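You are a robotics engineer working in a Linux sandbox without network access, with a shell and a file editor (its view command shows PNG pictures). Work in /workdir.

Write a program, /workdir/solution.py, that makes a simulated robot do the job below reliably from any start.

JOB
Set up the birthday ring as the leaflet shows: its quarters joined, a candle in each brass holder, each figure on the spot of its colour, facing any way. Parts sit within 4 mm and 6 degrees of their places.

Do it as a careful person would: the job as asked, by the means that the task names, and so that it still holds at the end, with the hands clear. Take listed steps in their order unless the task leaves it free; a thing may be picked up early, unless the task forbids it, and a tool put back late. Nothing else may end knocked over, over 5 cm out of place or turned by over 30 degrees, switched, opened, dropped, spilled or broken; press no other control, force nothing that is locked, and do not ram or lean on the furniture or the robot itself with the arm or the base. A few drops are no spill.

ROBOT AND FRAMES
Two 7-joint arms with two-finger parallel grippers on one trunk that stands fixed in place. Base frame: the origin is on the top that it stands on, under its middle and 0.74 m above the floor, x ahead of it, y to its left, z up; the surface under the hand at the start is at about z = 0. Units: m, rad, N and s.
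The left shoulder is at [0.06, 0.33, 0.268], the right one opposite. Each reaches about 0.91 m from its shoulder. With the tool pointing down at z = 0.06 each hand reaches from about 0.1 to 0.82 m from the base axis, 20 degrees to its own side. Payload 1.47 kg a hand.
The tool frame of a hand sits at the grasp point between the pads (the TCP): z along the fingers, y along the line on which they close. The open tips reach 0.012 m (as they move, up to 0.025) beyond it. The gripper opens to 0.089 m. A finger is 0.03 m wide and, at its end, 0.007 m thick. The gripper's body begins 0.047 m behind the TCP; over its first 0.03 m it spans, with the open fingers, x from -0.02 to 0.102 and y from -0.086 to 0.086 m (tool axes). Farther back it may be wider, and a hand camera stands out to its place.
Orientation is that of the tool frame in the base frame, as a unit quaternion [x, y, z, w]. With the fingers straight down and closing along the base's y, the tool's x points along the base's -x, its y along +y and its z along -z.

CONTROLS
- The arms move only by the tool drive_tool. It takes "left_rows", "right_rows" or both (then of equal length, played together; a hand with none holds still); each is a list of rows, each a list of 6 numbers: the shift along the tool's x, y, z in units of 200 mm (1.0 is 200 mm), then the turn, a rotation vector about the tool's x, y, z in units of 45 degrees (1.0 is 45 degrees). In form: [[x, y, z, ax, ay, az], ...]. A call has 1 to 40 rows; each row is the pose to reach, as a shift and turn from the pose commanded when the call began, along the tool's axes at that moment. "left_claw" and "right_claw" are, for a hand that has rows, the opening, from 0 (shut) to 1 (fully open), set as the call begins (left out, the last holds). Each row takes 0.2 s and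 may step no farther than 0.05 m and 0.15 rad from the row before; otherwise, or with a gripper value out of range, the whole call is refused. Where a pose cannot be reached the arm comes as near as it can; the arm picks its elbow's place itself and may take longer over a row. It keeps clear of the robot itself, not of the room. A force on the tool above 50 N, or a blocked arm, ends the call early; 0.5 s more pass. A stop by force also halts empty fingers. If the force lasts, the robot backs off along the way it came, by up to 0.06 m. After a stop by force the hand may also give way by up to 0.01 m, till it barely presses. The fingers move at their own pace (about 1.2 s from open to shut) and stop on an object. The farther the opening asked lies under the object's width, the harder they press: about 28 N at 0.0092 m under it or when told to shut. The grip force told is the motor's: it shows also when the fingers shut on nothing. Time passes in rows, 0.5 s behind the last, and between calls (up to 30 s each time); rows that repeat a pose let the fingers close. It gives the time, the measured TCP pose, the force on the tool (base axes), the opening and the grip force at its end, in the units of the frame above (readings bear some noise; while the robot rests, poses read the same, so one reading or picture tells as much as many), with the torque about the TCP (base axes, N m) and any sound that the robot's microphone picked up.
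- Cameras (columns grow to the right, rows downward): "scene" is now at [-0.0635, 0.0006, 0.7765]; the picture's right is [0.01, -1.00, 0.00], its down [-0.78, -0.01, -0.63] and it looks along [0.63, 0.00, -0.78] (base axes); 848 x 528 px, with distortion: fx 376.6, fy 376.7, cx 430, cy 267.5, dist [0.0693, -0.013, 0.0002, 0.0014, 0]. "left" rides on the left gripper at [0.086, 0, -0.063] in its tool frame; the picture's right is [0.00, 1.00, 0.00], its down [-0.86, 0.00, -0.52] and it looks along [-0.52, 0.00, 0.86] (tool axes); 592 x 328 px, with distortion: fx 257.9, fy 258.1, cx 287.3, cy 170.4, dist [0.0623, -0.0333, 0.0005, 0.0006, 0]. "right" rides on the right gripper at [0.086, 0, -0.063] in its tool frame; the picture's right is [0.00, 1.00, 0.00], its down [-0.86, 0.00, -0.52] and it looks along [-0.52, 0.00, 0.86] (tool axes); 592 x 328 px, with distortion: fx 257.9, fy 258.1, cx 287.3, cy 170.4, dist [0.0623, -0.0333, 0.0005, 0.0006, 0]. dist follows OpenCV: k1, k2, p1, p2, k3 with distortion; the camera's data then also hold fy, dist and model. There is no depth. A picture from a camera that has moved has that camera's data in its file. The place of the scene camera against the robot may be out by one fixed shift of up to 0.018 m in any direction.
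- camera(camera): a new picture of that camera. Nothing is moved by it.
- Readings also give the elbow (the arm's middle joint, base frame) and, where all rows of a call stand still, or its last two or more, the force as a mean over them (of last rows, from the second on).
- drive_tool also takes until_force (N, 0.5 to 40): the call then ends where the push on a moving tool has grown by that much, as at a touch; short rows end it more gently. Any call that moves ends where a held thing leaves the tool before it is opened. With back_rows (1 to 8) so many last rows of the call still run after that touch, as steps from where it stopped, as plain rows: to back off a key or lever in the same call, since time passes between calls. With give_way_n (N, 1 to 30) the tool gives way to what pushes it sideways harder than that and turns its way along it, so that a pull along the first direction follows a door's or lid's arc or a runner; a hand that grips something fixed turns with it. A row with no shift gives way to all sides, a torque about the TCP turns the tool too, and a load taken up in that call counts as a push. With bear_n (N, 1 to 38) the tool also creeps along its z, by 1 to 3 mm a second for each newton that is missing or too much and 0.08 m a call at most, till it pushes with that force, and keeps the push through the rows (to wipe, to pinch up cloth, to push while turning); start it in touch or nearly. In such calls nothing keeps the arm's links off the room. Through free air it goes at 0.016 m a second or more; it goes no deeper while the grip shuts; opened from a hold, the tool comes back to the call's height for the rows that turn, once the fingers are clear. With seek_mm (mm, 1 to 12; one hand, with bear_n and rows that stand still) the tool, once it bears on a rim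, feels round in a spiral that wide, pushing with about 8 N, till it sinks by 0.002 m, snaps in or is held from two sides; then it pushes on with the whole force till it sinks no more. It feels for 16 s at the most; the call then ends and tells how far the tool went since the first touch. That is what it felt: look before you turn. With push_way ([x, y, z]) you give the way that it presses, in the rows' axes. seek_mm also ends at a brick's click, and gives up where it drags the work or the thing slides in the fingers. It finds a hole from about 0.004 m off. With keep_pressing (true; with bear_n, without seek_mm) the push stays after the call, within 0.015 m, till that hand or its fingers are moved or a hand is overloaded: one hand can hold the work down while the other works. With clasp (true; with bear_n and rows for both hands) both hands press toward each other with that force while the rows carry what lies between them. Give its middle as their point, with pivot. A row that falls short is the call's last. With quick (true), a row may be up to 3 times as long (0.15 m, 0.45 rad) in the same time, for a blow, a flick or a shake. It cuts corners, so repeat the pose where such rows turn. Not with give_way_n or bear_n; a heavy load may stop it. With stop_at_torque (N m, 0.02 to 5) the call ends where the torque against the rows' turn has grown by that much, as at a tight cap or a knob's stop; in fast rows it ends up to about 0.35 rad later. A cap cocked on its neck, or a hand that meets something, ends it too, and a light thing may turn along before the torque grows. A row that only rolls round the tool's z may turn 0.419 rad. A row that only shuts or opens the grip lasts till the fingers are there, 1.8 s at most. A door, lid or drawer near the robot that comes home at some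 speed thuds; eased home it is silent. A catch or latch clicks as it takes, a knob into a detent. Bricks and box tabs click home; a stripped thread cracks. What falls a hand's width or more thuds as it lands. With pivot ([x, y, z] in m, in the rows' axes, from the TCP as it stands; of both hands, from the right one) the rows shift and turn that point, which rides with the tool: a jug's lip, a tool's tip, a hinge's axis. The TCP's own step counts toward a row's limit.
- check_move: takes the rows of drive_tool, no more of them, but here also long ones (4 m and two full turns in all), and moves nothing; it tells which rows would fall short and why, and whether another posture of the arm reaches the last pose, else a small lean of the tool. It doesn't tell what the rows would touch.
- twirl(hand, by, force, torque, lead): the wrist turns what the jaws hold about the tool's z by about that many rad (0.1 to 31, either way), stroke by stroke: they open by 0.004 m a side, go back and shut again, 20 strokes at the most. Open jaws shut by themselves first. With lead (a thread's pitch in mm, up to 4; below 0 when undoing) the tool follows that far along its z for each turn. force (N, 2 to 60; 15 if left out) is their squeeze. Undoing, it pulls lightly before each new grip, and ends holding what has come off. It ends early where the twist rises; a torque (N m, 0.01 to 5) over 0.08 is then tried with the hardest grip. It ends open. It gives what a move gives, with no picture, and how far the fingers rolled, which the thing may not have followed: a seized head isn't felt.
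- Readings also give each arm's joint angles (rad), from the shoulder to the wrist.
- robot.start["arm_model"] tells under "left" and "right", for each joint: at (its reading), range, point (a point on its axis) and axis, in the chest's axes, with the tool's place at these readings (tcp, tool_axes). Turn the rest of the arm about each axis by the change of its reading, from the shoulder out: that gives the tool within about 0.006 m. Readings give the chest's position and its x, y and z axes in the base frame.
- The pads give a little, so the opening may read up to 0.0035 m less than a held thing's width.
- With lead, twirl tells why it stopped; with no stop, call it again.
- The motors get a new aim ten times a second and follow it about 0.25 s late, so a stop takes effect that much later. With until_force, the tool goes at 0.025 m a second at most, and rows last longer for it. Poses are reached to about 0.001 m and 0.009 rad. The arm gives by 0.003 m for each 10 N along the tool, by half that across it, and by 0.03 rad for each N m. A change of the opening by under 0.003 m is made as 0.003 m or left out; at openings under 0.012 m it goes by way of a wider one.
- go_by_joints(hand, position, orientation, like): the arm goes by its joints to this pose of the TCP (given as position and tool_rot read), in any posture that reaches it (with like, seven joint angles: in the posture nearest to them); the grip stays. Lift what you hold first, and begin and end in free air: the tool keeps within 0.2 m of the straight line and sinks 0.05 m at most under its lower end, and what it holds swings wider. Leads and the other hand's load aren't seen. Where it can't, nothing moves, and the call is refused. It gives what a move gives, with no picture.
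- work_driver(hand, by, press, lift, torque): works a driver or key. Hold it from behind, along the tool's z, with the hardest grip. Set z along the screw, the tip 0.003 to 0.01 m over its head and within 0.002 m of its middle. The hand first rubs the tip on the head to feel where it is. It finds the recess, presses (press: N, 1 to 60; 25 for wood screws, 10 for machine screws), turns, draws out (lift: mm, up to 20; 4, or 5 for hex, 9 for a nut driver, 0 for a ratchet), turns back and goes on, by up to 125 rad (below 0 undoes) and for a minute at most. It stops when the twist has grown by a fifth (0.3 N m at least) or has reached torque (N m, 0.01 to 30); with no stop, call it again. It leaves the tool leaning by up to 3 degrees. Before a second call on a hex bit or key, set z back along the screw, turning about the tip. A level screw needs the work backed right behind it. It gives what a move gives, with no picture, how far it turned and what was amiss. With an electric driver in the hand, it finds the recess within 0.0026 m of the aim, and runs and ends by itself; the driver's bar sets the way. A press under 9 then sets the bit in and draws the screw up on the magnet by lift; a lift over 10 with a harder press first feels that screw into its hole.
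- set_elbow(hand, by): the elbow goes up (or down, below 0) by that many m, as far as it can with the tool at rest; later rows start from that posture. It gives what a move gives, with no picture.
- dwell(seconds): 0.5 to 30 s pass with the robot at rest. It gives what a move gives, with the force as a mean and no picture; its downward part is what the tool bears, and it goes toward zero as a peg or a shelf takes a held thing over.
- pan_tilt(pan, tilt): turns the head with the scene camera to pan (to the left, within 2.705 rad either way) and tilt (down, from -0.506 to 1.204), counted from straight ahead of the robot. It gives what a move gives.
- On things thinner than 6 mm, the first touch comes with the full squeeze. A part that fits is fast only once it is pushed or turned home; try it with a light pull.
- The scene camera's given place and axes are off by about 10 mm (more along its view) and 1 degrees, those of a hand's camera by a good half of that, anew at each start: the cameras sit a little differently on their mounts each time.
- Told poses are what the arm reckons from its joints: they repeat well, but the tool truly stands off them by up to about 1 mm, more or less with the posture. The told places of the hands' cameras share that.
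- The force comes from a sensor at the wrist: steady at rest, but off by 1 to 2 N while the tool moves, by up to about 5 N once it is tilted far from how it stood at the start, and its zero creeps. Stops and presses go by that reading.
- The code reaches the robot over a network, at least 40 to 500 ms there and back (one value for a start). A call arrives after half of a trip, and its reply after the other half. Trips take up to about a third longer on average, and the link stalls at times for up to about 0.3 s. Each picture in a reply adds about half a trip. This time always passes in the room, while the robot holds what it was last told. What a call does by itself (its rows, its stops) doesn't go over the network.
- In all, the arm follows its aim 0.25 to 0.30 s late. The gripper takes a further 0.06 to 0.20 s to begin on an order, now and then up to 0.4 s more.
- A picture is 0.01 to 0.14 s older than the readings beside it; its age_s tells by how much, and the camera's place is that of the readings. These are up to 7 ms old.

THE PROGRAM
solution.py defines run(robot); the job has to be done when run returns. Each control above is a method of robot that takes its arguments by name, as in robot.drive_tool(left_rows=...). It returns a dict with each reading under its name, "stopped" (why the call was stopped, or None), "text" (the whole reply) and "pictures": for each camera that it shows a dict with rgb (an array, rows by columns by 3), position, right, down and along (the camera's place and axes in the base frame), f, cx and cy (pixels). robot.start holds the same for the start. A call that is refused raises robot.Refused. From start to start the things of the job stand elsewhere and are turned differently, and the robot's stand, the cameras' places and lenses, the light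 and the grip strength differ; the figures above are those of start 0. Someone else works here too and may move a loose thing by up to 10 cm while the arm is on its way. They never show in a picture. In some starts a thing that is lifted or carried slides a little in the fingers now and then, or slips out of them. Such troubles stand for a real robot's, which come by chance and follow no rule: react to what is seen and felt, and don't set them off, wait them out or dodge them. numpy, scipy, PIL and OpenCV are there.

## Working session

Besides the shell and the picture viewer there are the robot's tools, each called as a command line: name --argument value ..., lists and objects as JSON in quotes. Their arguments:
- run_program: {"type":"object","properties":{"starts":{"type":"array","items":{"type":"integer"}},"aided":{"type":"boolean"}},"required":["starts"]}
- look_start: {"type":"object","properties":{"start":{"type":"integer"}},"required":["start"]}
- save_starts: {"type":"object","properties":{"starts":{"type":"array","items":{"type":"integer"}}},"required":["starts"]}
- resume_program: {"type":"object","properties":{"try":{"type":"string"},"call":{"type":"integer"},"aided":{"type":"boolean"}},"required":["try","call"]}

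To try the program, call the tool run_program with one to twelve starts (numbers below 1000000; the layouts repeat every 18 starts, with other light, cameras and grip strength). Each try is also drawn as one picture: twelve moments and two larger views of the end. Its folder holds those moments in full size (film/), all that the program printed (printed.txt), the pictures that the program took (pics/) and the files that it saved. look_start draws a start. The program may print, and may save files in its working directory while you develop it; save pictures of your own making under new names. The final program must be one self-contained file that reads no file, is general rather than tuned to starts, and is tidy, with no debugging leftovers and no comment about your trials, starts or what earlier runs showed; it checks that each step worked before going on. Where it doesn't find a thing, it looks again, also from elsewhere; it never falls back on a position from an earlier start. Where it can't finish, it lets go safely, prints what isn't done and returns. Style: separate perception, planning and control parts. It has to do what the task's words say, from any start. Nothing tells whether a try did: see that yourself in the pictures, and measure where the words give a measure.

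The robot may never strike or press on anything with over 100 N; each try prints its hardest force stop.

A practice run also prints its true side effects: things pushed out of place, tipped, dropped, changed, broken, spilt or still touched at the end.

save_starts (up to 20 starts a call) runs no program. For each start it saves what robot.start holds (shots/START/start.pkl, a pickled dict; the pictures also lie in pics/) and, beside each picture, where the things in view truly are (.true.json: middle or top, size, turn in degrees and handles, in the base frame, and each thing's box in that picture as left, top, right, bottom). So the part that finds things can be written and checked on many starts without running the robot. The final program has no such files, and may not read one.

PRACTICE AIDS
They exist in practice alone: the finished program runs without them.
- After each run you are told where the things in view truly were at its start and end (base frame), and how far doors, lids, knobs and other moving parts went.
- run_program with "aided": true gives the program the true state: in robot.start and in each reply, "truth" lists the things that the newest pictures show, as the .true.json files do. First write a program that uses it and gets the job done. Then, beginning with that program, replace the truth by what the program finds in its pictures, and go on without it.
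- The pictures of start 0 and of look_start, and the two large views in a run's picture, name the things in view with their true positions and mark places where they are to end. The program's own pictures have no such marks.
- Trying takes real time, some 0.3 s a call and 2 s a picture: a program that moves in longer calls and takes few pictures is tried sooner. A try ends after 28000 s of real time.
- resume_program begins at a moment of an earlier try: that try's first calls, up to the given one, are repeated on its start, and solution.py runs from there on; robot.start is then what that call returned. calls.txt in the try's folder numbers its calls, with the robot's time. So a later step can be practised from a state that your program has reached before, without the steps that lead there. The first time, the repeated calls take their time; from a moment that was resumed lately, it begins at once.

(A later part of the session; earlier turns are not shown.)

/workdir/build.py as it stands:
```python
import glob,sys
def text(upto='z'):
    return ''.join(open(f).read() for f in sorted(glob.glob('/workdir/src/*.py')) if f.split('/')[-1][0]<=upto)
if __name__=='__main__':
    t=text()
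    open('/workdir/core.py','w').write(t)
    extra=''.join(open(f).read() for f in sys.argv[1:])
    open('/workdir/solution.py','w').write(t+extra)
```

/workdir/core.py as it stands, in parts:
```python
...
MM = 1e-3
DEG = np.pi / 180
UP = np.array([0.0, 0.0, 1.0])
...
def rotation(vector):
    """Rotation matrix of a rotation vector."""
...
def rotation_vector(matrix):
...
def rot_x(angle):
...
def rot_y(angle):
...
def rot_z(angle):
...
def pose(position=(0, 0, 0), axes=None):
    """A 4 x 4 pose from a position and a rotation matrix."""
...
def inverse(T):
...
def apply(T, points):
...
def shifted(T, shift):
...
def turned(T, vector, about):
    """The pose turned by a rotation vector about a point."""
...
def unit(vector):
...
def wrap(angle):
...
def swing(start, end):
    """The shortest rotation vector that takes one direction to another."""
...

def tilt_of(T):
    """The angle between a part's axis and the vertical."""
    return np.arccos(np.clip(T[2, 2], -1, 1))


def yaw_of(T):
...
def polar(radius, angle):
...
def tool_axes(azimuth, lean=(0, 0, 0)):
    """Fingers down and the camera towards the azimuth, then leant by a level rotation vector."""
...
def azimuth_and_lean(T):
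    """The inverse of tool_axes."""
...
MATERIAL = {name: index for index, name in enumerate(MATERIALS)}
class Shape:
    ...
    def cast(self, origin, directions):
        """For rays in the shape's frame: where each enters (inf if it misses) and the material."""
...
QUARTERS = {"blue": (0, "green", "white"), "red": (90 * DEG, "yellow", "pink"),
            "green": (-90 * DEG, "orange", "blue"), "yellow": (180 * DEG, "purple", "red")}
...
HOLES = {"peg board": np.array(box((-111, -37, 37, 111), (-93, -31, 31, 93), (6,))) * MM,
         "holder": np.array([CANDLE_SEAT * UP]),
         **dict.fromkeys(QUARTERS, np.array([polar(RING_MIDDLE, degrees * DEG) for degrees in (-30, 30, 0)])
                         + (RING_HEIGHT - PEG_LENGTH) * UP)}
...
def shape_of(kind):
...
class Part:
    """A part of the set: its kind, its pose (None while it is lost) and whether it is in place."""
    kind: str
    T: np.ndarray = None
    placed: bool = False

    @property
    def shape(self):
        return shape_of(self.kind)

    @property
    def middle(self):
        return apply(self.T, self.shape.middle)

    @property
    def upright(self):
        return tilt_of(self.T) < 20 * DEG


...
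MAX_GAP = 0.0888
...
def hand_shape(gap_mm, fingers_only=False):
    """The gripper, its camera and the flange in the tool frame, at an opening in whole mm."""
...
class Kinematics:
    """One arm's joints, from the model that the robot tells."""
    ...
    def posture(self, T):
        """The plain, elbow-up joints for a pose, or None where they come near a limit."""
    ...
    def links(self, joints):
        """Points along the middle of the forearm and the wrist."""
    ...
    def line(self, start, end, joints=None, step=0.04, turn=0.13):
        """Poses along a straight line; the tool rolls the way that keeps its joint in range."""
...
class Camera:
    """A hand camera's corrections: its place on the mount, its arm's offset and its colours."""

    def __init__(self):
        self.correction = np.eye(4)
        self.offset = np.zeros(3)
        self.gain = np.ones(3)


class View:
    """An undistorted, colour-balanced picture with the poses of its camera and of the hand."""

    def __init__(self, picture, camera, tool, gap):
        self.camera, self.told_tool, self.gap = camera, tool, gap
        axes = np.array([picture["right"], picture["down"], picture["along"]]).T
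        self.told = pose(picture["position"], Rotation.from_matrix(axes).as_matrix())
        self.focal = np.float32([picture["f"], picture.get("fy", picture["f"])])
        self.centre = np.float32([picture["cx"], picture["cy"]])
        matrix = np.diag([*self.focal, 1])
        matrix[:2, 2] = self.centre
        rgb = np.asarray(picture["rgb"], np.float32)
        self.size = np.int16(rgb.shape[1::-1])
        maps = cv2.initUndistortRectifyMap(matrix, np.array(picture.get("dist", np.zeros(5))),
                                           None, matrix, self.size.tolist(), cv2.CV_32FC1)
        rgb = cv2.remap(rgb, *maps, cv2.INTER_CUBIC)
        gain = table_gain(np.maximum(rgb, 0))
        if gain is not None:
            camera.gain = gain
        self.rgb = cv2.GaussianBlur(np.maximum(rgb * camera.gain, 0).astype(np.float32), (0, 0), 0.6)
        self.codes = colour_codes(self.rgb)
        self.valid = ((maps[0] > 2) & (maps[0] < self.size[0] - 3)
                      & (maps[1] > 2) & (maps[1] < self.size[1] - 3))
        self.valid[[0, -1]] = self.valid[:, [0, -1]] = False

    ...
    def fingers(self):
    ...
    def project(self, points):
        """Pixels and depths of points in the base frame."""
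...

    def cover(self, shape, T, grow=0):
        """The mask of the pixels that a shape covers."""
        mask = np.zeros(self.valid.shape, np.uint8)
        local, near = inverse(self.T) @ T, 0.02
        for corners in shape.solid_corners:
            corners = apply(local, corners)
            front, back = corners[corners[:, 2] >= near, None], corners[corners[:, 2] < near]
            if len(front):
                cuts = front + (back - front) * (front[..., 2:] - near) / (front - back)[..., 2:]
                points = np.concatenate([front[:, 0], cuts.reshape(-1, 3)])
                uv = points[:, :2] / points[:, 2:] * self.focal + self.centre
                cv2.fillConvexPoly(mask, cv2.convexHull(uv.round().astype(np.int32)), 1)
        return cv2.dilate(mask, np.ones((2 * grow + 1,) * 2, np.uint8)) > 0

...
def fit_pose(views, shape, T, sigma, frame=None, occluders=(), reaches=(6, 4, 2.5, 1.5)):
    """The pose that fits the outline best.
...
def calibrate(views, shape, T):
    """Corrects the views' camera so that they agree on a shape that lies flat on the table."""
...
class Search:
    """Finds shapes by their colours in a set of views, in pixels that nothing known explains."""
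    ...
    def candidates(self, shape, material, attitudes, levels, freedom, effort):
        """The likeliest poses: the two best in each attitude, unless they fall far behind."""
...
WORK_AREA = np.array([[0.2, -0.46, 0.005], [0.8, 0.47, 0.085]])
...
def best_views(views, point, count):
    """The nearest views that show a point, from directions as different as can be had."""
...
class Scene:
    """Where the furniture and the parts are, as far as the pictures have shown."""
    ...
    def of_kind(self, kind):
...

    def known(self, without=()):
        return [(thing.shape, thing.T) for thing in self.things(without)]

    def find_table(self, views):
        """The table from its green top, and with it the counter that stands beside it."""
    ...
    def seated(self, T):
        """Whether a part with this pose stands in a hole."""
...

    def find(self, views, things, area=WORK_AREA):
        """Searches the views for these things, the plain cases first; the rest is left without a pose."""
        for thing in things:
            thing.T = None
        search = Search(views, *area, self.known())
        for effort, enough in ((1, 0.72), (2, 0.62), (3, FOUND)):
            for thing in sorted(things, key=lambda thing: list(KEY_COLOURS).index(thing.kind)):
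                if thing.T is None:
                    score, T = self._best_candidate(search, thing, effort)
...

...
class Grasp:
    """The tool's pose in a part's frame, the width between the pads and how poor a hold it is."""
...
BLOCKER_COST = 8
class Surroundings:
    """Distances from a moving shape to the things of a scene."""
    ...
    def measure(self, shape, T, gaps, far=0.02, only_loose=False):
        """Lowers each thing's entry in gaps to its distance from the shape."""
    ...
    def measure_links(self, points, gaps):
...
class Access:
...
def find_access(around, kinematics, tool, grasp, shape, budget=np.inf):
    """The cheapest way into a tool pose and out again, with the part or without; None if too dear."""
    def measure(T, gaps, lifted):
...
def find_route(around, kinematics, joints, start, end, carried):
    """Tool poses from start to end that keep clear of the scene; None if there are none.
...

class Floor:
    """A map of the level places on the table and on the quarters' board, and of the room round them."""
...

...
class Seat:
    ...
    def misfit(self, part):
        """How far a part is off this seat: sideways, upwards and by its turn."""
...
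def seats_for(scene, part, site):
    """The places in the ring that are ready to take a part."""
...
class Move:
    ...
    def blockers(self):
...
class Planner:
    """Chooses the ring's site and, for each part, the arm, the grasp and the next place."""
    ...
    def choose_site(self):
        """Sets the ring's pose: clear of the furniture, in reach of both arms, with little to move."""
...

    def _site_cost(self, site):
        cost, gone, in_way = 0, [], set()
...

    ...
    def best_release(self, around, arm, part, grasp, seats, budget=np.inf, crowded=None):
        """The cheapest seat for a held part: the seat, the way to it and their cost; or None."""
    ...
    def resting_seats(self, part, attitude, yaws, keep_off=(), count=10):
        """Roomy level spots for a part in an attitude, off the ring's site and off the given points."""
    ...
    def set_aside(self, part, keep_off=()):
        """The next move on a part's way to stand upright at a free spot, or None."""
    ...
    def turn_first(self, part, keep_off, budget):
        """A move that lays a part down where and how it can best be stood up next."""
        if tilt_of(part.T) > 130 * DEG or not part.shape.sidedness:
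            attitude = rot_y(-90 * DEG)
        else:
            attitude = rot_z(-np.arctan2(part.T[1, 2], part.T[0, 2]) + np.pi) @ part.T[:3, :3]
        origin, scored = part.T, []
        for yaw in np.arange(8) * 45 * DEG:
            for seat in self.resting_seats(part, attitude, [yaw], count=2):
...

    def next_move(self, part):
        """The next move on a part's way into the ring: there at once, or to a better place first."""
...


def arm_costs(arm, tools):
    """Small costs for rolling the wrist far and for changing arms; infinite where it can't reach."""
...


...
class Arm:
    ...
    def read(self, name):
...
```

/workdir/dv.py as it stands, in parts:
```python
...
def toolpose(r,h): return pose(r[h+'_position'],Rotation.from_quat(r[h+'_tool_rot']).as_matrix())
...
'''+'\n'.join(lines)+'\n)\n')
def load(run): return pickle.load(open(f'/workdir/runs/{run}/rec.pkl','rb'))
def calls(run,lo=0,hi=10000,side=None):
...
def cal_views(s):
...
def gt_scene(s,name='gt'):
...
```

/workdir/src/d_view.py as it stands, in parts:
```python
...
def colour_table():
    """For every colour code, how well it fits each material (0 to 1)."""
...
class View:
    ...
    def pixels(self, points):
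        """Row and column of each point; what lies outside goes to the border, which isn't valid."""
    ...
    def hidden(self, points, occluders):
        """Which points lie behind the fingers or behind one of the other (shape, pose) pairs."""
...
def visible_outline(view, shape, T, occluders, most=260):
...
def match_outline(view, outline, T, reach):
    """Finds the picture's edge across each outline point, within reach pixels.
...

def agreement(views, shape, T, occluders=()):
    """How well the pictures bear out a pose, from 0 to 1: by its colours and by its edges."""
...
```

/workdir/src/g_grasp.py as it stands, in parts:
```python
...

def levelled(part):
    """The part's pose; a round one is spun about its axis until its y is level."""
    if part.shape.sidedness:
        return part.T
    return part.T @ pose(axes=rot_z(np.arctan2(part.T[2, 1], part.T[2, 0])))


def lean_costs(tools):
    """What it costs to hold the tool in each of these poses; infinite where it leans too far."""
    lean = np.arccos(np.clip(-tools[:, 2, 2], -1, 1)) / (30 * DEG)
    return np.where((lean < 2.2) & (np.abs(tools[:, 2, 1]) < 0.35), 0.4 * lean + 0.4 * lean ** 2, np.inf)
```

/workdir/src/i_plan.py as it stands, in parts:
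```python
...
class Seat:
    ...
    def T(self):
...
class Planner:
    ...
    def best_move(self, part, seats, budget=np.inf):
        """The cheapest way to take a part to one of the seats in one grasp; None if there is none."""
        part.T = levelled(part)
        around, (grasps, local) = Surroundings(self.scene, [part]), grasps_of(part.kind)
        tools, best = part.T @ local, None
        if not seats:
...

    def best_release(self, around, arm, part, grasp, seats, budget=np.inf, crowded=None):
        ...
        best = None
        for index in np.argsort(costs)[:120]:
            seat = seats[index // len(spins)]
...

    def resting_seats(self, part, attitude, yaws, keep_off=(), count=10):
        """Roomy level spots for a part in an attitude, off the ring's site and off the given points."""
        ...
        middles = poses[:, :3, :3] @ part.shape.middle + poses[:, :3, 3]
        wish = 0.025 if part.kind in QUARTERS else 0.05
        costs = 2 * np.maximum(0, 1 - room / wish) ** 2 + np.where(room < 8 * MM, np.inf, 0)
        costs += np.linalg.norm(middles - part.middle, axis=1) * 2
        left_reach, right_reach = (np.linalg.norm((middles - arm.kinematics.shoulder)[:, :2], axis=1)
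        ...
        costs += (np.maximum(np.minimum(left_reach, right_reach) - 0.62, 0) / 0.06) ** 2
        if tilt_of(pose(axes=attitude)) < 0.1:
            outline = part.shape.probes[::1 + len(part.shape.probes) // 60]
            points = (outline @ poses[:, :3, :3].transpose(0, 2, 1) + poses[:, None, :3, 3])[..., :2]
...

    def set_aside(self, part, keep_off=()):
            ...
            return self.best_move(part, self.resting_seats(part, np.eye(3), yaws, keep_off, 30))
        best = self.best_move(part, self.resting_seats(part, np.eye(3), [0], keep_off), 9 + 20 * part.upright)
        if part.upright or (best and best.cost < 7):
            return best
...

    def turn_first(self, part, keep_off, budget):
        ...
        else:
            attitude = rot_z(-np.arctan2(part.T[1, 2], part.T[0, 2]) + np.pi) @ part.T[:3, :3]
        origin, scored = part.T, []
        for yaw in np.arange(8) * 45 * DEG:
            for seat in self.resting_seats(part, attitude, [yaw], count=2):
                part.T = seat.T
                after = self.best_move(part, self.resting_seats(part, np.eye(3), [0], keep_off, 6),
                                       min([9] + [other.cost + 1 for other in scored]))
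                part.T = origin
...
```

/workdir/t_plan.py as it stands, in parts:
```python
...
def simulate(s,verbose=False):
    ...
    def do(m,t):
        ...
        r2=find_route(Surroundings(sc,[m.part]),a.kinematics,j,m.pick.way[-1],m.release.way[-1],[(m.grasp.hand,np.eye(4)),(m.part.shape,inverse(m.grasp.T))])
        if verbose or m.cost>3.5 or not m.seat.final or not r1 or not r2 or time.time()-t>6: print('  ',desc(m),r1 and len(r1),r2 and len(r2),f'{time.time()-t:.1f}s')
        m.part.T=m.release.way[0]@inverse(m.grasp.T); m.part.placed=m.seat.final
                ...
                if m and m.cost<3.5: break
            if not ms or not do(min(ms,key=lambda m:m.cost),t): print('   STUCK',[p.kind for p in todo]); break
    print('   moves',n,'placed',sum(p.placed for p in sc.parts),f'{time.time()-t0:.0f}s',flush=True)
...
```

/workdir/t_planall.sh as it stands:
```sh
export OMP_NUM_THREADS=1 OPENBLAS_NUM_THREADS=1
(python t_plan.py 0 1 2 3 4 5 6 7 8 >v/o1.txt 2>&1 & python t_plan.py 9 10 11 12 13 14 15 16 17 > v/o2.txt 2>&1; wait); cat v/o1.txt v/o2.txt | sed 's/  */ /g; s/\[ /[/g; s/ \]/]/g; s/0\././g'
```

```bash
cd /workdir; python - <<'E'
s=open('src/g_grasp.py').read()
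a=s.index('def levelled'); b=s.index('def lean_costs')
s=s[:a]+'''def levelled(part):
    """The part's pose, spun about its axis so that the pads of a lying part are equally high."""
    if part.upright:
        return part.T
    spin = np.arctan2(part.T[2, 1], part.T[2, 0])
    if part.shape.sidedness:
        spin = wrap(2 * spin + np.pi) / 2
        spin *= abs(spin) < 10 * DEG
    return part.T @ pose(axes=rot_z(spin))


'''+s[b:]
open('src/g_grasp.py','w').write(s)
s=open('src/i_plan.py').read()
s=s.replace('''        part.T = levelled(part)
''','').replace("tools, best = part.T @ local, None","tools, best = levelled(part) @ local, None")
s=s.replace("np.argsort(costs)[:120]","np.argsort(costs)[:400]")
s=s.replace('''        wish = 0.025 if part.kind in QUARTERS else 0.05
''','''        standing = tilt_of(pose(axes=attitude)) < 0.1
        wish = 0.025 if part.kind in QUARTERS else 0.05 if standing else 0.07
''').replace("        if tilt_of(pose(axes=attitude)) < 0.1:\n","        if standing:\n")
s=s.replace("costs += np.linalg.norm(middles - part.middle, axis=1) * 2","costs += np.linalg.norm(middles - part.middle, axis=1) + np.maximum(0.38 - middles[:, 0], 0) * 25")
s=s.replace("> 0.035\n","> 0.05\n").replace("keep_off=(), count=10","keep_off=(), count=16")
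s=s.replace("[yaw], count=2)","[yaw], count=4)").replace("[0], keep_off, 6)","[0], keep_off)")
s=s.replace("keep_off), 9 + 20 * part.upright)","keep_off), 12 + 20 * part.upright)").replace("min([9] +","min([12] +").replace("other.cost + 1 for","other.cost + 0.5 for")
s=s.replace("attitude = rot_z(-np.arctan2(part.T[1, 2], part.T[0, 2]) + np.pi) @ part.T[:3, :3]","attitude = rot_x(np.copysign(95 * DEG, part.T[2, 1]))")
s=s.replace("(best and best.cost < 7)","(best and best.cost < 8)")
open('src/i_plan.py','w').write(s)
s=open('t_plan.py').read()
s=s.replace("m.cost>3.5 or not m.seat.final","m.cost>5.5 or not m.seat.final").replace("print('   STUCK',[p.kind for p in todo]); break","print('   STUCK',[p.kind for p in todo]); return")
open('t_plan.py','w').write(s)
E
python build.py; time bash t_planall.sh | grep -v "candle l\|^ moves 20"
```

```text
== start 0 site [.502 .002] 30 1.0s
 blocked: lighthouse l c15.9 (g.0 p13.4 r.1) w12 [.47 .411 .054] az30 lean40 -> [.55 .101 .059] az-30 lean40 FINAL ['candle']
 moves 21 placed 20 6s
== start 1 site [.458 .014] 45 .6s
 boat r c7.1 (g2.4 p.1 r.0) w40 [.532 .092 .027] az100 lean56 -> [.625 .062 .035] az-75 lean40 tilt0 23 28 .1s
 heart r c6.8 (g2.9 p.1 r.0) w38 [.449 .093 .028] az67 lean46 -> [.609 -.041 .056] az120 lean50 tilt0 25 21 .1s
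 moves 22 placed 20 2s
== start 2 site [.49 -.002] 0 .5s
 house r c7.6 (g2.9 p.1 r.0) w37 [.495 .086 .029] az60 lean47 -> [.64 .078 .049] az-90 lean50 tilt0 17 26 .1s
 moves 21 placed 20 1s
== start 3 site [.498 -.01] 60 .4s
== start 4 site [.482 -.006] 0 .4s
 holder l c8.0 (g.0 p1.4 r.0) w21 [.666 .435 .029] az91 lean16 -> [.634 .074 .029] az-135 lean0 tilt90 19 35 4.6s
 holder l c4.2 (g.6 p.1 r.1) w21 [.629 .069 .03] az45 lean50 -> [.63 .083 .031] az-120 lean40 tilt0 33 27 .2s
 moves 22 placed 20 6s
== start 5 site [.486 .002] 60 .4s
 blocked: holder l c14.0 (g.0 p12.7 r.1) w21 [.423 .408 .041] az-57 lean21 -> [.539 .091 .046] az-105 lean20 FINAL ['candle']
 moves 21 placed 20 5s
== start 6 site [.486 .002] 0 .5s
 boat r c7.3 (g2.4 p.1 r.1) w40 [.471 .111 .028] az90 lean46 -> [.585 -.201 .041] az75 lean50 tilt0 21 17 .1s
 holder r c3.5 (g.6 p.0 r.1) w21 [.638 .127 .033] az79 lean38 -> [.64 .08 .031] az-90 lean40 tilt0 15 26 .1s
 moves 22 placed 20 2s
== start 7 site [.474 -.002] 0 .4s
 holder l c6.5 (g.0 p.1 r.0) w21 [.724 .388 .029] az1 lean12 -> [.634 .074 .029] az-135 lean0 tilt90 11 22 2.8s
 holder l c4.2 (g.6 p.1 r.1) w21 [.629 .069 .03] az45 lean50 -> [.61 .063 .031] az-120 lean40 tilt0 33 27 .2s
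 moves 22 placed 20 4s
== start 8 site [.462 .026] 45 .5s
 heart l c11.4 (g2.9 p.1 r.1) w38 [.524 .126 .027] az-79 lean4 -> [.62 .052 .028] az-90 lean5 tilt95 14 6 .8s
 heart r c7.1 (g2.4 p.2 r.0) w38 [.62 .035 .027] az90 lean45 -> [.625 .081 .053] az-75 lean50 tilt0 21 26 .1s
 moves 22 placed 20 3s
== start 9 site [.466 -.006] 60 1.0s
 blocked: holder l c16.6 (g.6 p14.1 r.1) w21 [.451 .413 .043] az-82 lean29 -> [.411 -.102 .05] az-90 lean30 FINAL ['candle']
 moves 21 placed 20 7s
== start 10 site [.47 .002] 0 .5s
 house r c7.6 (g2.9 p.1 r.0) w37 [.558 .073 .029] az55 lean46 -> [.609 -.061 .049] az120 lean50 tilt0 16 22 .1s
 holder r c4.8 (g.6 p.1 r.4) w21 [.678 .117 .029] az87 lean52 -> [.64 .08 .031] az-90 lean40 tilt0 20 28 .1s
 blocked: holder l c25.6 (g1.2 p17.1 r.0) w21 [.57 .436 .035] az-86 lean37 -> [.53 .08 .034] az0 lean20 tilt90 ['lighthouse', 'fish']
 lighthouse l c1.6 (g.0 p.0 r.0) w12 [.597 .316 .062] az-90 lean0 -> [.64 .04 .056] az-30 lean0 tilt0 15 11 5.0s
 blocked: holder l c16.6 (g1.2 p9.1 r.0) w21 [.57 .436 .035] az-86 lean37 -> [.47 .08 .034] az0 lean20 tilt90 ['fish']
 fish l c.9 (g.0 p.0 r.0) w12 [.522 .377 .062] az-90 lean1 -> [.36 .32 .056] az0 lean0 tilt0 11 15 7.4s
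 holder l c8.6 (g1.2 p1.1 r.0) w21 [.57 .436 .035] az-86 lean37 -> [.47 .08 .034] az0 lean20 tilt90 19 19 6.5s
 holder l c4.4 (g.6 p.1 r.1) w21 [.464 .08 .03] az-0 lean50 -> [.39 .143 .031] az-60 lean40 tilt0 12 21 .2s
 moves 26 placed 20 21s
== start 11 site [.498 .006] 15 .4s
 holder r c4.4 (g.6 p.1 r.1) w21 [.646 .125 .032] az91 lean38 -> [.64 .08 .031] az-90 lean40 tilt0 20 27 .1s
 moves 21 placed 20 2s
== start 12 site [.45 -.006] 30 .4s
 blocked: four l c13.4 (g.0 p12.2 r.0) w12 [.356 .411 .055] az-101 lean21 -> [.398 -.104 .061] az-45 lean20 FINAL ['candle']
 moves 21 placed 20 2s
== start 13 site [.534 .03] 45 .5s
 blocked: blue r c18.4 (g.7 p.0 r8.1) w50 [.5 .026 .027] az12 lean0 -> [.597 .119 .027] az145 lean0 FINAL ['holder', 'holder']
 holder l c1.1 (g.0 p.0 r.0) w21 [.663 .074 .042] az-18 lean0 -> [.38 .12 .041] az-30 lean0 tilt0 13 10 .7s
 blocked: boat l c16.4 (g2.3 p12.8 r.0) w40 [.405 .412 .05] az-93 lean20 -> [.642 .008 .054] az75 lean20 FINAL ['candle']
 moves 22 placed 20 4s
== start 14 site [.49 .002] 15 .4s
== start 15 site [.486 -.006] 15 .4s
== start 16 site [.486 .002] 0 .4s
 house l c1.7 (g2.3 p.1 r.0) w37 [.686 .096 .028] az-70 lean5 -> [.612 .072 .029] az-135 lean5 tilt95 13 12 .9s
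 house l c6.2 (g2.4 p.2 r.0) w37 [.608 .068 .028] az45 lean45 -> [.63 .083 .046] az-120 lean50 tilt0 33 26 .1s
 holder l c8.0 (g1.2 p1.3 r.2) w21 [.635 .446 .034] az-85 lean20 -> [.602 -.054 .031] az0 lean15 tilt90 14 18 4.0s
 holder l c4.2 (g.6 p.1 r.1) w21 [.604 -.06 .03] az-0 lean50 -> [.625 -.081 .031] az75 lean40 tilt0 10 22 .2s
 moves 24 placed 20 7s
== start 17 site [.494 -.002] 30 .4s
real	0m47.664s
user	1m18.736s
sys	0m0.119s
```

```bash
cd /workdir; git add -A >/dev/null; git commit -qm "planner" ; python - <<'E'
s=open('src/d_view.py').read()
a=s.index('def agreement(')
s=s[:a]+'''def colour_match(views, shape, T, occluders=()):
    """The share of a shape's visible area that has the right colour, and that area in whole views."""
    pick = slice(None, None, 1 + len(shape.face_points) // 500)
    local, materials = shape.face_points[pick], shape.face_materials[pick]
    points, right, visible, whole = apply(T, local), 0, 0, 1e-9
    for view in views:
        origin = apply(inverse(T), view.T[:3, 3])
        facing = (unit(origin - local) * shape.face_normals[pick]).sum(1)
        rows, columns = view.pixels(points)
        whole += facing.clip(0).sum() / len(views)
        seen = np.flatnonzero((facing > 0.1) & view.valid[rows, columns] & (materials != MATERIAL["hole"]))
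        if len(seen) >= 8:
            seen = seen[(shape.cast(origin, local[seen] - origin)[0] > 0.998)
                        & ~view.hidden(points[seen], occluders)]
            right += facing[seen] @ colour_table()[view.codes[rows[seen], columns[seen]], materials[seen]]
            visible += facing[seen].sum()
    return right / (visible + 1.0), visible / whole


def agreement(views, shape, T, occluders=()):
    """How well the pictures bear out a pose, from 0 to 1: by its colours and by its edges."""
    found, length = 0, 3.0
    for view in views:
        outline = visible_outline(view, shape, T, occluders)
        if len(outline.points):
            _, _, miss, sureness = match_outline(view, outline, T, 3)
            found += (sureness / (1 + (miss / 1.5) ** 4)).sum()
            length += len(miss)
    return np.sqrt(colour_match(views, shape, T, occluders)[0] * found / length)
'''
open('src/d_view.py','w').write(s)
E
python build.py; python - <<'E'
from dv import *
from collections import defaultdict
rng=np.random.default_rng(0); good=defaultdict(list); bad=defaultdict(list); t=time.time(); n=0
for s in range(0,18,2):
    V=cal_views(s); sc=gt_scene(s)
    M=np.array([(lambda m:np.r_[m[:3,3]*1000,rotation_vector(m[:3,:3])*1000])(inverse(v.told_tool)@v.told) for v in V if v.side=='left'])
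    if s<3: print(M.mean(0),M.std(0))
    for v in V:
        n+=1
        for p in sc.parts:
            if np.linalg.norm(v.T[:3,3]-p.middle)>0.33: continue
            o=sc.known([p]); c,a=colour_match([v],p.shape,p.T,o)
            if a>0.35:
                good[p.kind].append(c); T=shifted(p.T,polar(rng.uniform(.04,.1),rng.uniform(0,7))); c,a=colour_match([v],p.shape,T,o)
                if a>0.35: bad[p.kind].append(c)
print((time.time()-t)/n)
for k in good: print(k,len(good[k]),np.percentile(good[k],[0,2,50]).round(2),np.percentile(bad[k],[50,75,90]).round(2))
E
```

```text
[  86.5888    0.0284  -62.0992 -425.4547 -426.8975 1529.8413] [0.7056 0.8618 0.1737 1.4681 1.743  2.2117]
[  86.0109    0.1105  -62.3805 -425.5617 -426.7934 1529.7265] [0.6462 0.6823 0.3622 1.2915 1.2783 1.6049]
0.019885617443638988
blue 114 [0.92 0.92 0.95] [0.13 0.27 0.39]
candle 166 [0.58 0.65 0.78] [0.   0.   0.07]
holder 138 [0.64 0.68 0.79] [0.   0.01 0.02]
heart 68 [0.63 0.67 0.85] [0.   0.01 0.02]
green 28 [0.87 0.88 0.92] [0.11 0.25 0.36]
red 18 [0.89 0.89 0.91] [0.21 0.25 0.27]
yellow 18 [0.7  0.72 0.82] [0.09 0.21 0.27]
star 49 [0.59 0.61 0.77] [0.01 0.03 0.05]
house 60 [0.76 0.81 0.86] [0.01 0.03 0.05]
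four 51 [0.78 0.8  0.87] [0.   0.02 0.03]
boat 64 [0.63 0.65 0.79] [0.01 0.01 0.05]
tree 33 [0.68 0.75 0.89] [0.   0.01 0.04]
lighthouse 42 [0.6  0.6  0.71] [0.02 0.04 0.07]
fish 27 [0.8  0.8  0.89] [0.   0.01 0.01]bash: git: command not found
bash: git: command not found
```

```bash
cd /workdir; rm -f .gitignore; python - <<'E'
from dv import *
L=load('007_start0')
for i in (3,4,5):
    n,kw,r=L[i]; print(n,list(r.keys()) if i==3 else '',r.get('right_position'),r.get('right_tool_rot'),list(r['pictures'].keys()),r['time_s'])
print(L[3][2]['text'][:900])
rows=[]
for i,(n,kw,r) in enumerate(L):
    if n=='camera' and kw['camera']=='left':
        p=r['pictures']['left']; C=pose(p['position'],np.array([p['right'],p['down'],p['along']]).T)
        rows.append(np.r_[(inverse(toolpose(r,'left'))@C)[:3,3],(inverse(toolpose(L[i-1][2],'left'))@C)[:3,3]]*1000 if 'left_position' in r else 0)
print(np.std(rows,0),np.mean(rows,0))
E
grep -h -i "stop\|force" runs/006_start0/printed.txt | head -12; head -c 1500 runs/006_start0/calls.txt
```

```text
left [0.62  0.02  0.039] [0.62, 0.0197, 0.041] [0.538, 0.794, -0.044, 1.435, 0.04, 0.913, 0.443] [0.272, 0.2061, 0.436] 0.0209 [0.5, -0.6, 0.8] stopped in row 1 (left hand): the force on the tool changed by as much as was asked; the commanded pose now lies on the row's line, as far along as the tool got
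left [0.657 0.177 0.046] [0.6563, 0.1768, 0.0479] [0.129, 0.707, 0.154, 1.574, -0.133, 0.871, -1.269] [0.2869, 0.2932, 0.457] 0.0209 [0.3, -0.4, 0.6] stopped in row 1 (left hand): the force on the tool changed by as much as was asked; the commanded pose now lies on the row's line, as far along as the tool got
left [0.62  0.02  0.051] [0.6201, 0.0204, 0.0541] [0.473, 0.775, 0.042, 1.429, -0.035, 0.939, 0.485] [0.275, 0.218, 0.4412] 0.0115 [-0.2, -0.7, 0.7] stopped in row 1 (left hand): the force on the tool changed by as much as was asked; the commanded pose now lies on the row's line, as far along as the tool got
left [0.585 0.242 0.058] [0.5852, 0.2429, 0.0693] [-0.021, 0.424, 0.195, 1.977, -0.113, 0.75, -1.361] [0.2281, 0.323, 0.514] 0.0115 [-0.2, 0.0, 0.4] stopped in row 1 (left hand): the force on the tool changed by as much as was asked; the commanded pose now lies on the row's line, as far along as the tool got
left [0.62  0.02  0.051] [0.6194, 0.0195, 0.0549] [0.421, 0.773, 0.117, 1.433, -0.101, 0.939, 0.527] [0.2781, 0.2261, 0.441] 0.0115 [0.2, -0.6, 0.3] stopped in row 1 (left hand): the force on the tool changed by as much as was asked; the commanded pose now lies on the row's line, as far along as the tool got
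left [0.509 0.182 0.058] [0.5092, 0.1814, 0.0597] [0.054, 0.286, 0.265, 2.225, -0.124, 0.642, -1.192] [0.1909, 0.309, 0.5349] 0.0115 [0.4, -0.6, 0.7] stopped in row 1 (left hand): the force on the tool changed by as much as was asked; the commanded pose now lies on the row's line, as far along as the tool got
left [0.62  0.02  0.051] [0.6194, 0.0196, 0.0538] [0.415, 0.778, 0.126, 1.428, -0.11, 0.944, 0.529] [0.2799, 0.2261, 0.44] 0.0115 [-0.3, -0.4, 0.7] stopped in row 1 (left hand): the force on the tool changed by as much as was asked; the commanded pose now lies on the row's line, as far along as the tool got
left [0.511 0.244 0.058] [0.5097, 0.2441, 0.0597] [-0.024, 0.243, 0.213, 2.286, -0.087, 0.616, -1.349] [0.18, 0.3222, 0.5401] 0.0115 [0.1, -0.5, 0.5] stopped in row 1 (left hand): the force on the tool changed by as much as was asked; the commanded pose now lies on the row's line, as far along as the tool got
left [0.62  0.02  0.051] [0.6203, 0.0193, 0.0538] [0.415, 0.778, 0.124, 1.428, -0.106, 0.941, 0.527] [0.2799, 0.2259, 0.4401] 0.012 [-0.5, -0.3, 1.0] stopped in row 1 (left hand): the force on the tool changed by as much as was asked; the commanded pose now lies on the row's line, as far along as the tool got
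left [0.62  0.02  0.051] [0.6203, 0.0201, 0.0544] [0.417, 0.777, 0.12, 1.429, -0.105, 0.942, 0.529] [0.279, 0.2261, 0.441] 0.0115 [0.2, -0.1, 0.8] stopped in row 1 (left hand): the force on the tool changed by as much as was asked; the commanded pose now lies on the row's line, as far along as the tool got
left [0.62  0.02  0.051] [0.6199, 0.0197, 0.0542] [0.466, 0.777, 0.054, 1.424, -0.051, 0.946, 0.497] [0.275, 0.2179, 0.44] 0.0115 [-0.1, -0.3, 1.0] stopped in row 1 (left hand): the force on the tool changed by as much as was asked; the commanded pose now lies on the row's line, as far along as the tool got
left [0.59  0.366 0.058] [0.5888, 0.3664, 0.0599] [-0.192, 0.433, 0.127, 1.988, -0.072, 0.724, -1.625] [0.228, 0.3561, 0.512] 0.0115 [0.6, -0.6, 0.9] stopped in row 1 (left hand): the force on the tool changed by as much as was asked; the commanded pose now lies on the row's line, as far along as the tool got
1 3.1 s drive_tool
2 7.0 s drive_tool
3 10.8 s drive_tool
4 14.5 s drive_tool
5 14.9 s camera
6 16.5 s drive_tool
7 16.9 s camera
8 20.7 s drive_tool
9 21.0 s camera
10 24.3 s drive_tool
11 24.6 s camera
12 27.9 s drive_tool
13 28.2 s camera
14 32.1 s drive_tool
15 32.4 s camera
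16 36.1 s drive_tool
17 36.4 s camera
18 39.5 s drive_tool
19 39.8 s camera
20 42.8 s drive_tool
21 43.1 s camera
22 45.0 s drive_tool
23 45.3 s camera
24 49.1 s drive_tool
25 49.5 s camera
26 52.1 s drive_tool
27 54.8 s drive_tool
28 55.1 s camera
29 57.4 s drive_tool
30 57.7 s camera
31 61.6 s drive_tool
32 61.9 s camera
33 65.4 s drive_tool
34 65.7 s camera
35 69.0 s drive_tool
36 69.3 s camera
37 73.1 s drive_tool
38 73.5 s camera
39 77.1 s drive_tool
40 77.5 s camera
41 80.5 s drive_tool
42 80.8 s camera
43 84.3 s drive_tool
44 86.4 s drive_tool
45 86.7 s camera
46 88.8 s drive_tool
47 89.1 s camera
48 91.7 s drive_tool
49 92.0 s camera
50 95.2 s drive_tool
51 95.6 s camera
52 98.2 s drive_tool
53 100.6 s drive_tool
54 103.3 s drive_tool
55 103.7 s camera
56 107.5 s drive_tool
57 107.8 s camera
58 109.7 s drive_tool
59 110.0 s camera
60 111.9 s drive_tool
61 112.2 s camera
62 114.0 s drive_tool
63 114.4 s camera
64 118.2 s drive_tool
65 118.6 s camera
66 120.4 s drive_tool
67 120.7 s camera
68 124.6 s drive_tool
69 124.9 s camera
70 128.8 s drive_tool
71 130.2 s drive_tool
72 133.1 s drive_tool
73 136.8 s drive_tool
74 138.7 s drive_tool
75 140.3 s drive_tool
76 142.2 s drive_tool
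77 142.5 s cameTraceback (most recent call last):
  File "<stdin>", line 4, in <module>
KeyError: 'time_s'
```

```bash
cd /workdir; python - <<'E'
from dv import *
L=load('007_start0')
print([n for n,_,_ in L[:8]])
r=L[4][2]; print(list(r.keys())); print(r['text'][-700:])
r=[x for x in L if x[0]=='camera'][0][2]; print(list(r.keys()),r['text'][:300]); p=list(r['pictures'].values())[0]; print({k:v for k,v in p.items() if k!='rgb'})
# commanded aim vs camera pose along the survey
aim={h:toolpose(L[0][2],h) for h in('left','right')}; last=None
for n,kw,r in L[1:]:
    if n=='drive_tool':
        h='left' if 'left_rows' in kw else 'right'; row=np.array(kw[h+'_rows'][-1]); aim[h]=aim[h]@pose(row[:3]*.2,rotation(row[3:]*45*DEG)); last=r
    elif n=='camera':
        h=kw['camera']; p=r['pictures'][h]; C=pose(p['position'],np.array([p['right'],p['down'],p['along']]).T)
        print(h,(inverse(aim[h])@C)[:3,3]*1000,(inverse(toolpose(last,h))@C)[:3,3]*1000,(rotation_vector((inverse(aim[h])@C)[:3,:3])*1000).round(),(rotation_vector((inverse(toolpose(last,h))@C)[:3,:3])*1000).round())
E
```

```text
['start', 'drive_tool', 'drive_tool', 'camera', 'drive_tool', 'drive_tool', 'camera', 'drive_tool']
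['stopped', 'text', 'time_s', 'left_position', 'left_tool_rot', 'left_ft_force', 'left_moment', 'left_finger_gap', 'left_grip_force', 'left_joint angles', 'left_elbow', 'right_position', 'right_tool_rot', 'right_ft_force', 'right_moment', 'right_finger_gap', 'right_grip_force', 'right_joint angles', 'right_elbow', "right joints allow a turn about the tool's z of", 'chest position', 'chest axes', 'head pan, tilt', 'pictures']
0.1, 0.2]
left_moment: [0.01, 0.03, -0.01]
left_finger_gap: 0.0888
left_grip_force: 0.0
left_joint angles: [0.262, -0.258, -0.124, 2.1, -0.031, 1.299, 0.15]
left_elbow: [0.038, 0.3429, 0.5651]
right_position: [0.4781, -0.0466, 0.2875]
right_tool_rot: [0.952, 0.305, 0.0, 0.0]
right_ft_force: [0.2, -0.1, -0.2]
right_moment: [0.01, 0.04, 0.0]
right_finger_gap: 0.0888
right_grip_force: 0.1
right_joint angles: [0.555, 0.089, 0.044, 1.763, -0.005, 1.288, -0.021]
right_elbow: [0.1261, -0.287, 0.5552]
right joints allow a turn about the tool's z of: [2.967, -2.967]
chest position: [0.0001, -0.0001, 0.2679]
chest axes: [[1.0, 0.0, 0.0], [0.0, 1.0, 0.0], [0.0, 0.0, 1.0]]
head pan, tilt: [0.007, 0.895]
['stopped', 'text', 'taken', 'pictures'] taken
{'position': array([0.5473, 0.2805, 0.3619]), 'right': array([-0.002 , -1.    ,  0.0021]), 'down': array([-0.8548,  0.0029,  0.5191]), 'along': array([-0.5191, -0.0007, -0.8548]), 'f': 257.9, 'cx': 287.3, 'cy': 170.4, 'fy': 258.1, 'dist': array([ 0.0623, -0.0333,  0.0005,  0.0006,  0.    ]), 'model': 'radial', 'age_s': 0.114}
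left [ 87.3  -0.5 -61.9] [ 87.0759   0.0985 -62.1744] [-429. -427. 1531.] [-426. -427. 1532.]
right [ 85.5  -0.8 -62.5] [ 85.2759  -0.2046 -62.4714] [-429. -425. 1526.] [-426. -426. 1528.]
right [ 85.1536  -0.7483 -61.8   ] [ 85.3775   0.335  -61.2708] [-430. -425. 1526.] [-426. -427. 1531.]
right [ 85.4914   1.3422 -63.2156] [ 84.8785   0.3689 -62.9495] [-422. -426. 1533.] [-427. -424. 1527.]
right [ 86.1057   1.4159 -62.1   ] [ 86.2458   1.2796 -62.6339] [-424. -427. 1530.] [-424. -425. 1531.]
right [ 85.6843  -0.2325 -62.3774] [ 85.4614   0.1545 -63.0376] [-430. -426. 1533.] [-426. -424. 1533.]
right [ 86.5583  -0.9269 -62.4417] [ 86.2756  -1.0565 -62.5266] [-428. -427. 1529.] [-424. -427. 1527.]
right [ 86.7247  -0.8585 -63.1   ] [ 86.3614  -1.298  -62.7225] [-426. -426. 1530.] [-426. -427. 1528.]
right [ 85.9  -0.1 -63. ] [ 86.1846  -0.8988 -62.5791] [-426. -426. 1535.] [-427. -426. 1529.]
right [ 85.8  -0.3 -62.7] [ 85.5504  -0.1961 -62.5426] [-427. -430. 1529.] [-425. -425. 1528.]
right [ 85.6   0.1 -62.1] [ 85.5479   0.1941 -63.0445] [-427. -431. 1529.] [-428. -424. 1533.]
right [ 86.    0.9 -62.5] [ 85.6      0.4246 -62.0014] [-423. -427. 1529.] [-426. -424. 1530.]
right [ 84.9  -0.2 -62.7] [ 85.6747  -0.0498 -62.1874] [-421. -426. 1532.] [-429. -428. 1532.]
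left [ 86.6536  -0.4483 -62.6   ] [ 87.0241  -0.4466 -62.3258] [-422. -427. 1534.] [-426. -425. 1529.]
left [ 87.6534  -0.2352 -61.8966] [ 88.0149   0.7458 -62.1893] [-429. -426. 1530.] [-426. -429. 1529.]
left [ 86.2648   0.5415 -61.6   ] [ 86.9442   0.9595 -62.1869] [-428. -425. 1530.] [-428. -427. 1529.]
left [ 87.2656  -1.1895 -62.0891] [ 86.9079  -1.3758 -62.102 ] [-426. -426. 1528.] [-429. -425. 1527.]
left [ 86.4046  -1.0304 -62.4005] [ 86.4552  -0.7708 -62.3261] [-422. -424. 1529.] [-425. -424. 1534.]
left [ 86.0309  -0.4869 -61.4   ] [ 85.4673  -0.3658 -61.8106] [-429. -427. 1531.] [-424. -425. 1527.]
left [ 85.8  -0.6 -62.7] [ 85.8879  -1.0121 -62.0801] [-426. -423. 1532.] [-426. -425. 1532.]
left [ 85.8  -0.3 -61.4] [ 85.5868  -0.3544 -61.8794] [-422. -426. 1532.] [-423. -427. 1528.]
left [ 86.5   0.1 -61.8] [ 86.7998   0.3212 -61.8996] [-429. -425. 1532.] [-425. -429. 1533.]
left [ 87.1  -0.3 -61.7] [ 87.1965  -0.875  -62.3053] [-428. -425. 1533.] [-424. -428. 1527.]
left [ 86.1   0.8 -62.2] [ 86.273    1.1194 -61.9536] [-426. -422. 1529.] [-425. -427. 1531.]
left [ 85.6   0.6 -61.7] [ 86.9516   1.3516 -61.9024] [-425. -421. 1531.] [-425. -430. 1529.]
left [ 85.5627   0.5989 -62.3   ] [ 85.6586   1.0024 -62.2538] [-425. -426. 1532.] [-424. -428. 1531.]
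```

```bash
cd /workdir; mkdir -p bak; cp -r src bak/src1; python - <<'E'
s=open('src/d_view.py').read()
s=s.replace('''    """A hand camera's corrections: its place on the mount, its arm's offset and its colours."""

    def __init__(self):
        self.correction = np.eye(4)
''','''    """A hand camera's corrections: its place on the mount, its arm's offset and its colours."""

    def __init__(self):
        self.mounts = []
        self.correction = np.eye(4)
''')
s=s.replace('''        self.gain = np.ones(3)

''','''        self.gain = np.ones(3)

    @property
    def mount(self):
        """The camera's told pose in the tool frame, as a mean that is free of the readings' noise."""
        mean = np.mean(self.mounts, axis=0)
        return pose(mean[:3, 3], Rotation.from_matrix(mean[:3, :3]).as_matrix())

''')
s=s.replace('''        self.camera, self.told_tool, self.gap = camera, tool, gap
''','''        self.camera, self.gap = camera, gap
''')
s=s.replace('''        self.focal = np.float32(''','''        camera.mounts.append(inverse(tool) @ self.told)
        self.told_tool = self.told @ inverse(camera.mount)
        self.focal = np.float32(''')
s=s.replace('''    def cover(self, shape, T, grow=0):''','''    def would_frame(self, tool, point):
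        """Whether a point would lie well inside the picture with the hand at another pose."""
        uv, depth = self.project(apply(self.tool @ inverse(tool), point))
        return depth > 0.05 and (np.abs(uv / self.size - 0.5) < 0.38).all()

    def cover(self, shape, T, grow=0):''')
s+='''

def fit_held(view, shape, held, trust, occluders):
    """A held part's pose in the tool frame, or None; trust tells how far it may be off along the fingers."""
    pinch = view.tool @ pose((0, 0, 0.018))

    def fit(start, along):
        T = fit_pose([view], shape, start, (4 * MM, 0.5 * MM, along, 1 * DEG, 6 * DEG, 1.5 * DEG),
                     pinch, occluders, (9, 5, 3, 2, 1.5))
        return agreement([view], shape, T, occluders), T

    expected = view.tool @ held
    score, T = fit(expected, trust)
    if score < 0.7:
        for slide, turn in itertools.product((0, 5, 11), (0, -12, 12, -28, 28)):
            start = shifted(turned(expected, pinch[:3, 1] * turn * DEG, pinch[:3, 3]), -slide * MM * UP)
            other_score, other = fit(start, 4 * MM)
            if other_score > score + 0.03:
                score, T = other_score, other
    return inverse(view.tool) @ T if score > 0.45 else None
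'''
open('src/d_view.py','w').write(s)

s=open('src/f_scene.py').read()
s=s.replace('''    def find(self, views, things, area''','''    def shift(self, part, T):
        """Gives a part a new pose; what stands in its holes goes along."""
        holes = apply(part.T, HOLES.get(part.kind, np.empty((0, 3))))
        for other in self.parts:
            if other.T is not None and (np.linalg.norm(holes - other.T[:3, 3], axis=1) < 5 * MM).any():
                self.shift(other, T @ inverse(part.T) @ other.T)
        part.T = T

    def check(self, views, held=None):
        """Forgets the parts that the views should show but don't; returns them."""
        gone = []
        for part in self.parts:
            if part.T is not None and part is not held:
                near = [view for view in views if np.linalg.norm(view.T[:3, 3] - part.middle) < 0.34]
                share, area = colour_match(near, part.shape, part.T, self.known([part]))
                if area > 0.35 and share < 0.42:
                    gone.append(part)
        for part in gone:
            part.forget()
        return gone

    def refit(self, part, views):
        """Corrects a resting part's pose if the views show it, or forgets it if they belie it."""
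        others, T = self.known([part]), part.T
        if colour_match(views, part.shape, T, others)[1] < 0.2:
            return
        loose = len(views) > 1
        sigma = [3 * MM, 3 * MM, (2 if loose else 0.5) * MM, *[(5 if loose else 2) * DEG] * 2, 10 * DEG]
        if part.kind in QUARTERS:
            sigma[2:] = 1.5 * MM, 1.5 * DEG, 1.5 * DEG, 2 * DEG
            if tilt_of(T) < 1.2 * DEG and not loose:
                T = turned(T, swing(T[:3, 2], UP), part.middle)
                sigma[3:5] = 0.2 * DEG, 0.2 * DEG
        T = fit_pose(views, part.shape, T, sigma, None, others, (7, 4, 2.5, 1.5))
        if agreement(views, part.shape, T, others) > 0.45:
            self.shift(part, T)
        else:
            part.forget()

    def find(self, views, things, area''')
s=s.replace('''        for thing in things:
            thing.T = None
        search''','''        search''')
open('src/f_scene.py','w').write(s)

s=open('src/b_geom.py').read()
s=s.replace('''    placed: bool = False

''','''    placed: bool = False
    last_seen: np.ndarray = None

    def forget(self):
        self.last_seen, self.T, self.placed = self.middle, None, False

''')
open('src/b_geom.py','w').write(s)

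s=open('src/h_space.py').read()
s=s.replace('''class Floor:''','''def find_viewpoints(around, kinematics, view, point, count):
    """Tool poses from which a camera, of which a view is given, sees a point from several sides."""
    heading, found = kinematics.heading(point), []
    for roll in np.arange(-140, 141, 20) * DEG:
        for height, back in ((0.15, 0), (0.19, 0), (0.16, 0.05), (0.2, 0.09), (0.2, -0.07), (0.26, 0.15)):
            T = pose(np.r_[point[:2], height] - polar(back, heading), tool_axes(heading + roll))
            joints = kinematics.posture(T) if view.would_frame(T, point) else None
            if joints is not None:
                gaps = around.measure_links(kinematics.links(joints), around.measure(hand_shape(89), T, {}))
                if min(gaps.values()) > 0.015:
                    found.append(T)
                    break
    picks = np.unique((np.arange(count) + 0.5) * len(found) // count) if found else []
    return [found[int(index)] for index in picks]


class Floor:''')
open('src/h_space.py','w').write(s)
E
cat > src/k_arm.py <<'E'


# =============================================================================
# Control: the arms
# =============================================================================

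PARKING = {"left": pose((0.44, 0.40, 0.32), tool_axes(0)), "right": pose((0.50, -0.42, 0.30), tool_axes(0))}
TOUCH = 4.0


class Mishap(Exception):
    """Something is not as it was expected, so the scene has to be looked at and planned anew."""


class Arm:
    """Moves one hand to poses in the base frame and takes its pictures."""

    def __init__(self, robot, side):
        self.robot, self.side, self.reading = robot, side, robot.start
        self.kinematics = Kinematics(robot.start["arm_model"][side], robot.start["chest position"])
        self.camera = Camera()
        self.told_aim = self.told
        self.parked = False
        self.view = None
        self.load = self.grasp = None

    def read(self, name):
        return np.array(self.reading[f"{self.side}_{name}"])

    @property
    def told(self):
        return pose(self.read("position"), Rotation.from_quat(self.read("tool_rot")).as_matrix())

    @property
    def T(self):
        return shifted(self.told, self.camera.offset)

    @property
    def aim(self):
        return shifted(self.told_aim, self.camera.offset)

    @property
    def gap(self):
        return float(self.read("finger_gap"))

    def drive(self, poses, gap=None, **options):
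        """Plays poses as rows of one call; returns whether the hand got to the last."""
        steps = [inverse(self.aim) @ T for T in poses]
        options[f"{self.side}_rows"] = [
            [*(step[:3, 3] / 0.2).tolist(), *(rotation_vector(step[:3, :3]) / (45 * DEG)).tolist()]
            for step in steps]
        if gap is not None:
            options[f"{self.side}_claw"] = float(np.clip(gap / MAX_GAP, 0, 1))
        self.reading, self.parked = self.robot.drive_tool(**options), False
        arrived = not self.reading["stopped"] and "out of reach" not in self.reading["text"]
        self.told_aim = shifted(poses[-1], -self.camera.offset) if arrived else self.told
        if self.load and self.gap < self.grasp.width - 6 * MM:
            load, self.load = self.load, None
            load.T = self.T @ inverse(self.grasp.T)
            load.forget()
            raise Mishap(f"the {load.kind} slipped out of the fingers")
        return arrived

    def follow(self, poses, gap=None, **options):
        """Plays any number of poses; returns whether the hand got to the last."""
        return all(self.drive(poses[start:start + 20], gap, **options) for start in range(0, len(poses), 20))

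    def go(self, corners, gap=None, step=0.04, **options):
        """Goes through poses on straight lines."""
        poses = []
        for start, end in zip([self.aim, *corners], corners):
            poses += self.kinematics.line(start, end, self.read("joint angles"), step)
        return self.follow(poses, gap, **options)

    def feel(self, corners, step=0.04, force=TOUCH):
        """Goes slowly through poses and stops at a touch; returns whether there was none."""
        return self.go(corners, step=step, until_force=force)

    def set_gap(self, gap):
        self.drive([self.aim], gap)

    def look(self):
        picture = self.robot.camera(camera=self.side)["pictures"][self.side]
        self.view = View(picture, self.camera, self.told, self.gap)
        if self.load:
            self.load.T = self.view.tool @ inverse(self.grasp.T)
        return self.view


class Pilot:
    """Takes the hands through the free space of the scene, one at a time."""

    def __init__(self, robot, scene):
        self.scene = scene
        self.arms = self.left, self.right = Arm(robot, "left"), Arm(robot, "right")

    def travel(self, arm, end, gap=None):
        for other in self.arms:
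            if other is not arm:
                self.park(other)
        self._travel(arm, end, gap)

    def park(self, arm):
        if not arm.parked:
            self._travel(arm, PARKING[arm.side], None)
            arm.parked = True

    def _travel(self, arm, end, gap):
        carried = [(hand_shape(round(max(arm.gap, gap or 0) / MM)), np.eye(4))]
        if arm.load:
            carried.append((arm.load.shape, inverse(arm.grasp.T)))
        around = Surroundings(self.scene, [arm.load])
        for _ in range(3):
            route = find_route(around, arm.kinematics, arm.read("joint angles"), arm.aim, end, carried)
            if route:
                if not arm.follow(route, gap):
                    raise Mishap(f"the {arm.side} hand was stopped on its way")
                return
            home = polar(-0.015, arm.kinematics.heading(arm.aim[:3, 3]))
            arm.feel([shifted(arm.aim, home + 0.03 * UP)])
        raise Mishap(f"there is no free way for the {arm.side} hand")
E
cat > src/l_look.py <<'E'


# =============================================================================
# Control: looking
# =============================================================================

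# Poses that scan the work area, as x, y, z and the camera's azimuth in degrees.
SCAN = {"right": ((0.58, -0.10, 0.19, 90), (0.66, -0.05, 0.19, 0), (0.68, -0.27, 0.19, 0),
                  (0.56, -0.33, 0.19, -90), (0.50, -0.42, 0.30, 0)),
        "left": ((0.48, 0.17, 0.19, -90), (0.64, 0.17, 0.19, -90), (0.68, 0.10, 0.19, 0), (0.68, 0.30, 0.19, 0),
                 (0.66, 0.35, 0.20, 90), (0.50, 0.35, 0.20, 90), (0.50, 0.28, 0.19, 150))}
# Poses round the blue quarter that calibrate the right camera, as azimuth, pitch and
# roll in degrees and distance; the left hand mirrors them.
ORBIT = ((0, 0, 0, 0.11), (-60, 20, 0, 0.14), (-100, 0, 0, 0.12),
         (20, 0, 22, 0.15), (80, -15, 0, 0.15), (125, 0, 0, 0.14))
OVERVIEW = {"right": pose((0.56, -0.05, 0.28), tool_axes(0)), "left": pose((0.56, 0.08, 0.26), tool_axes(0))}


class Lookout:
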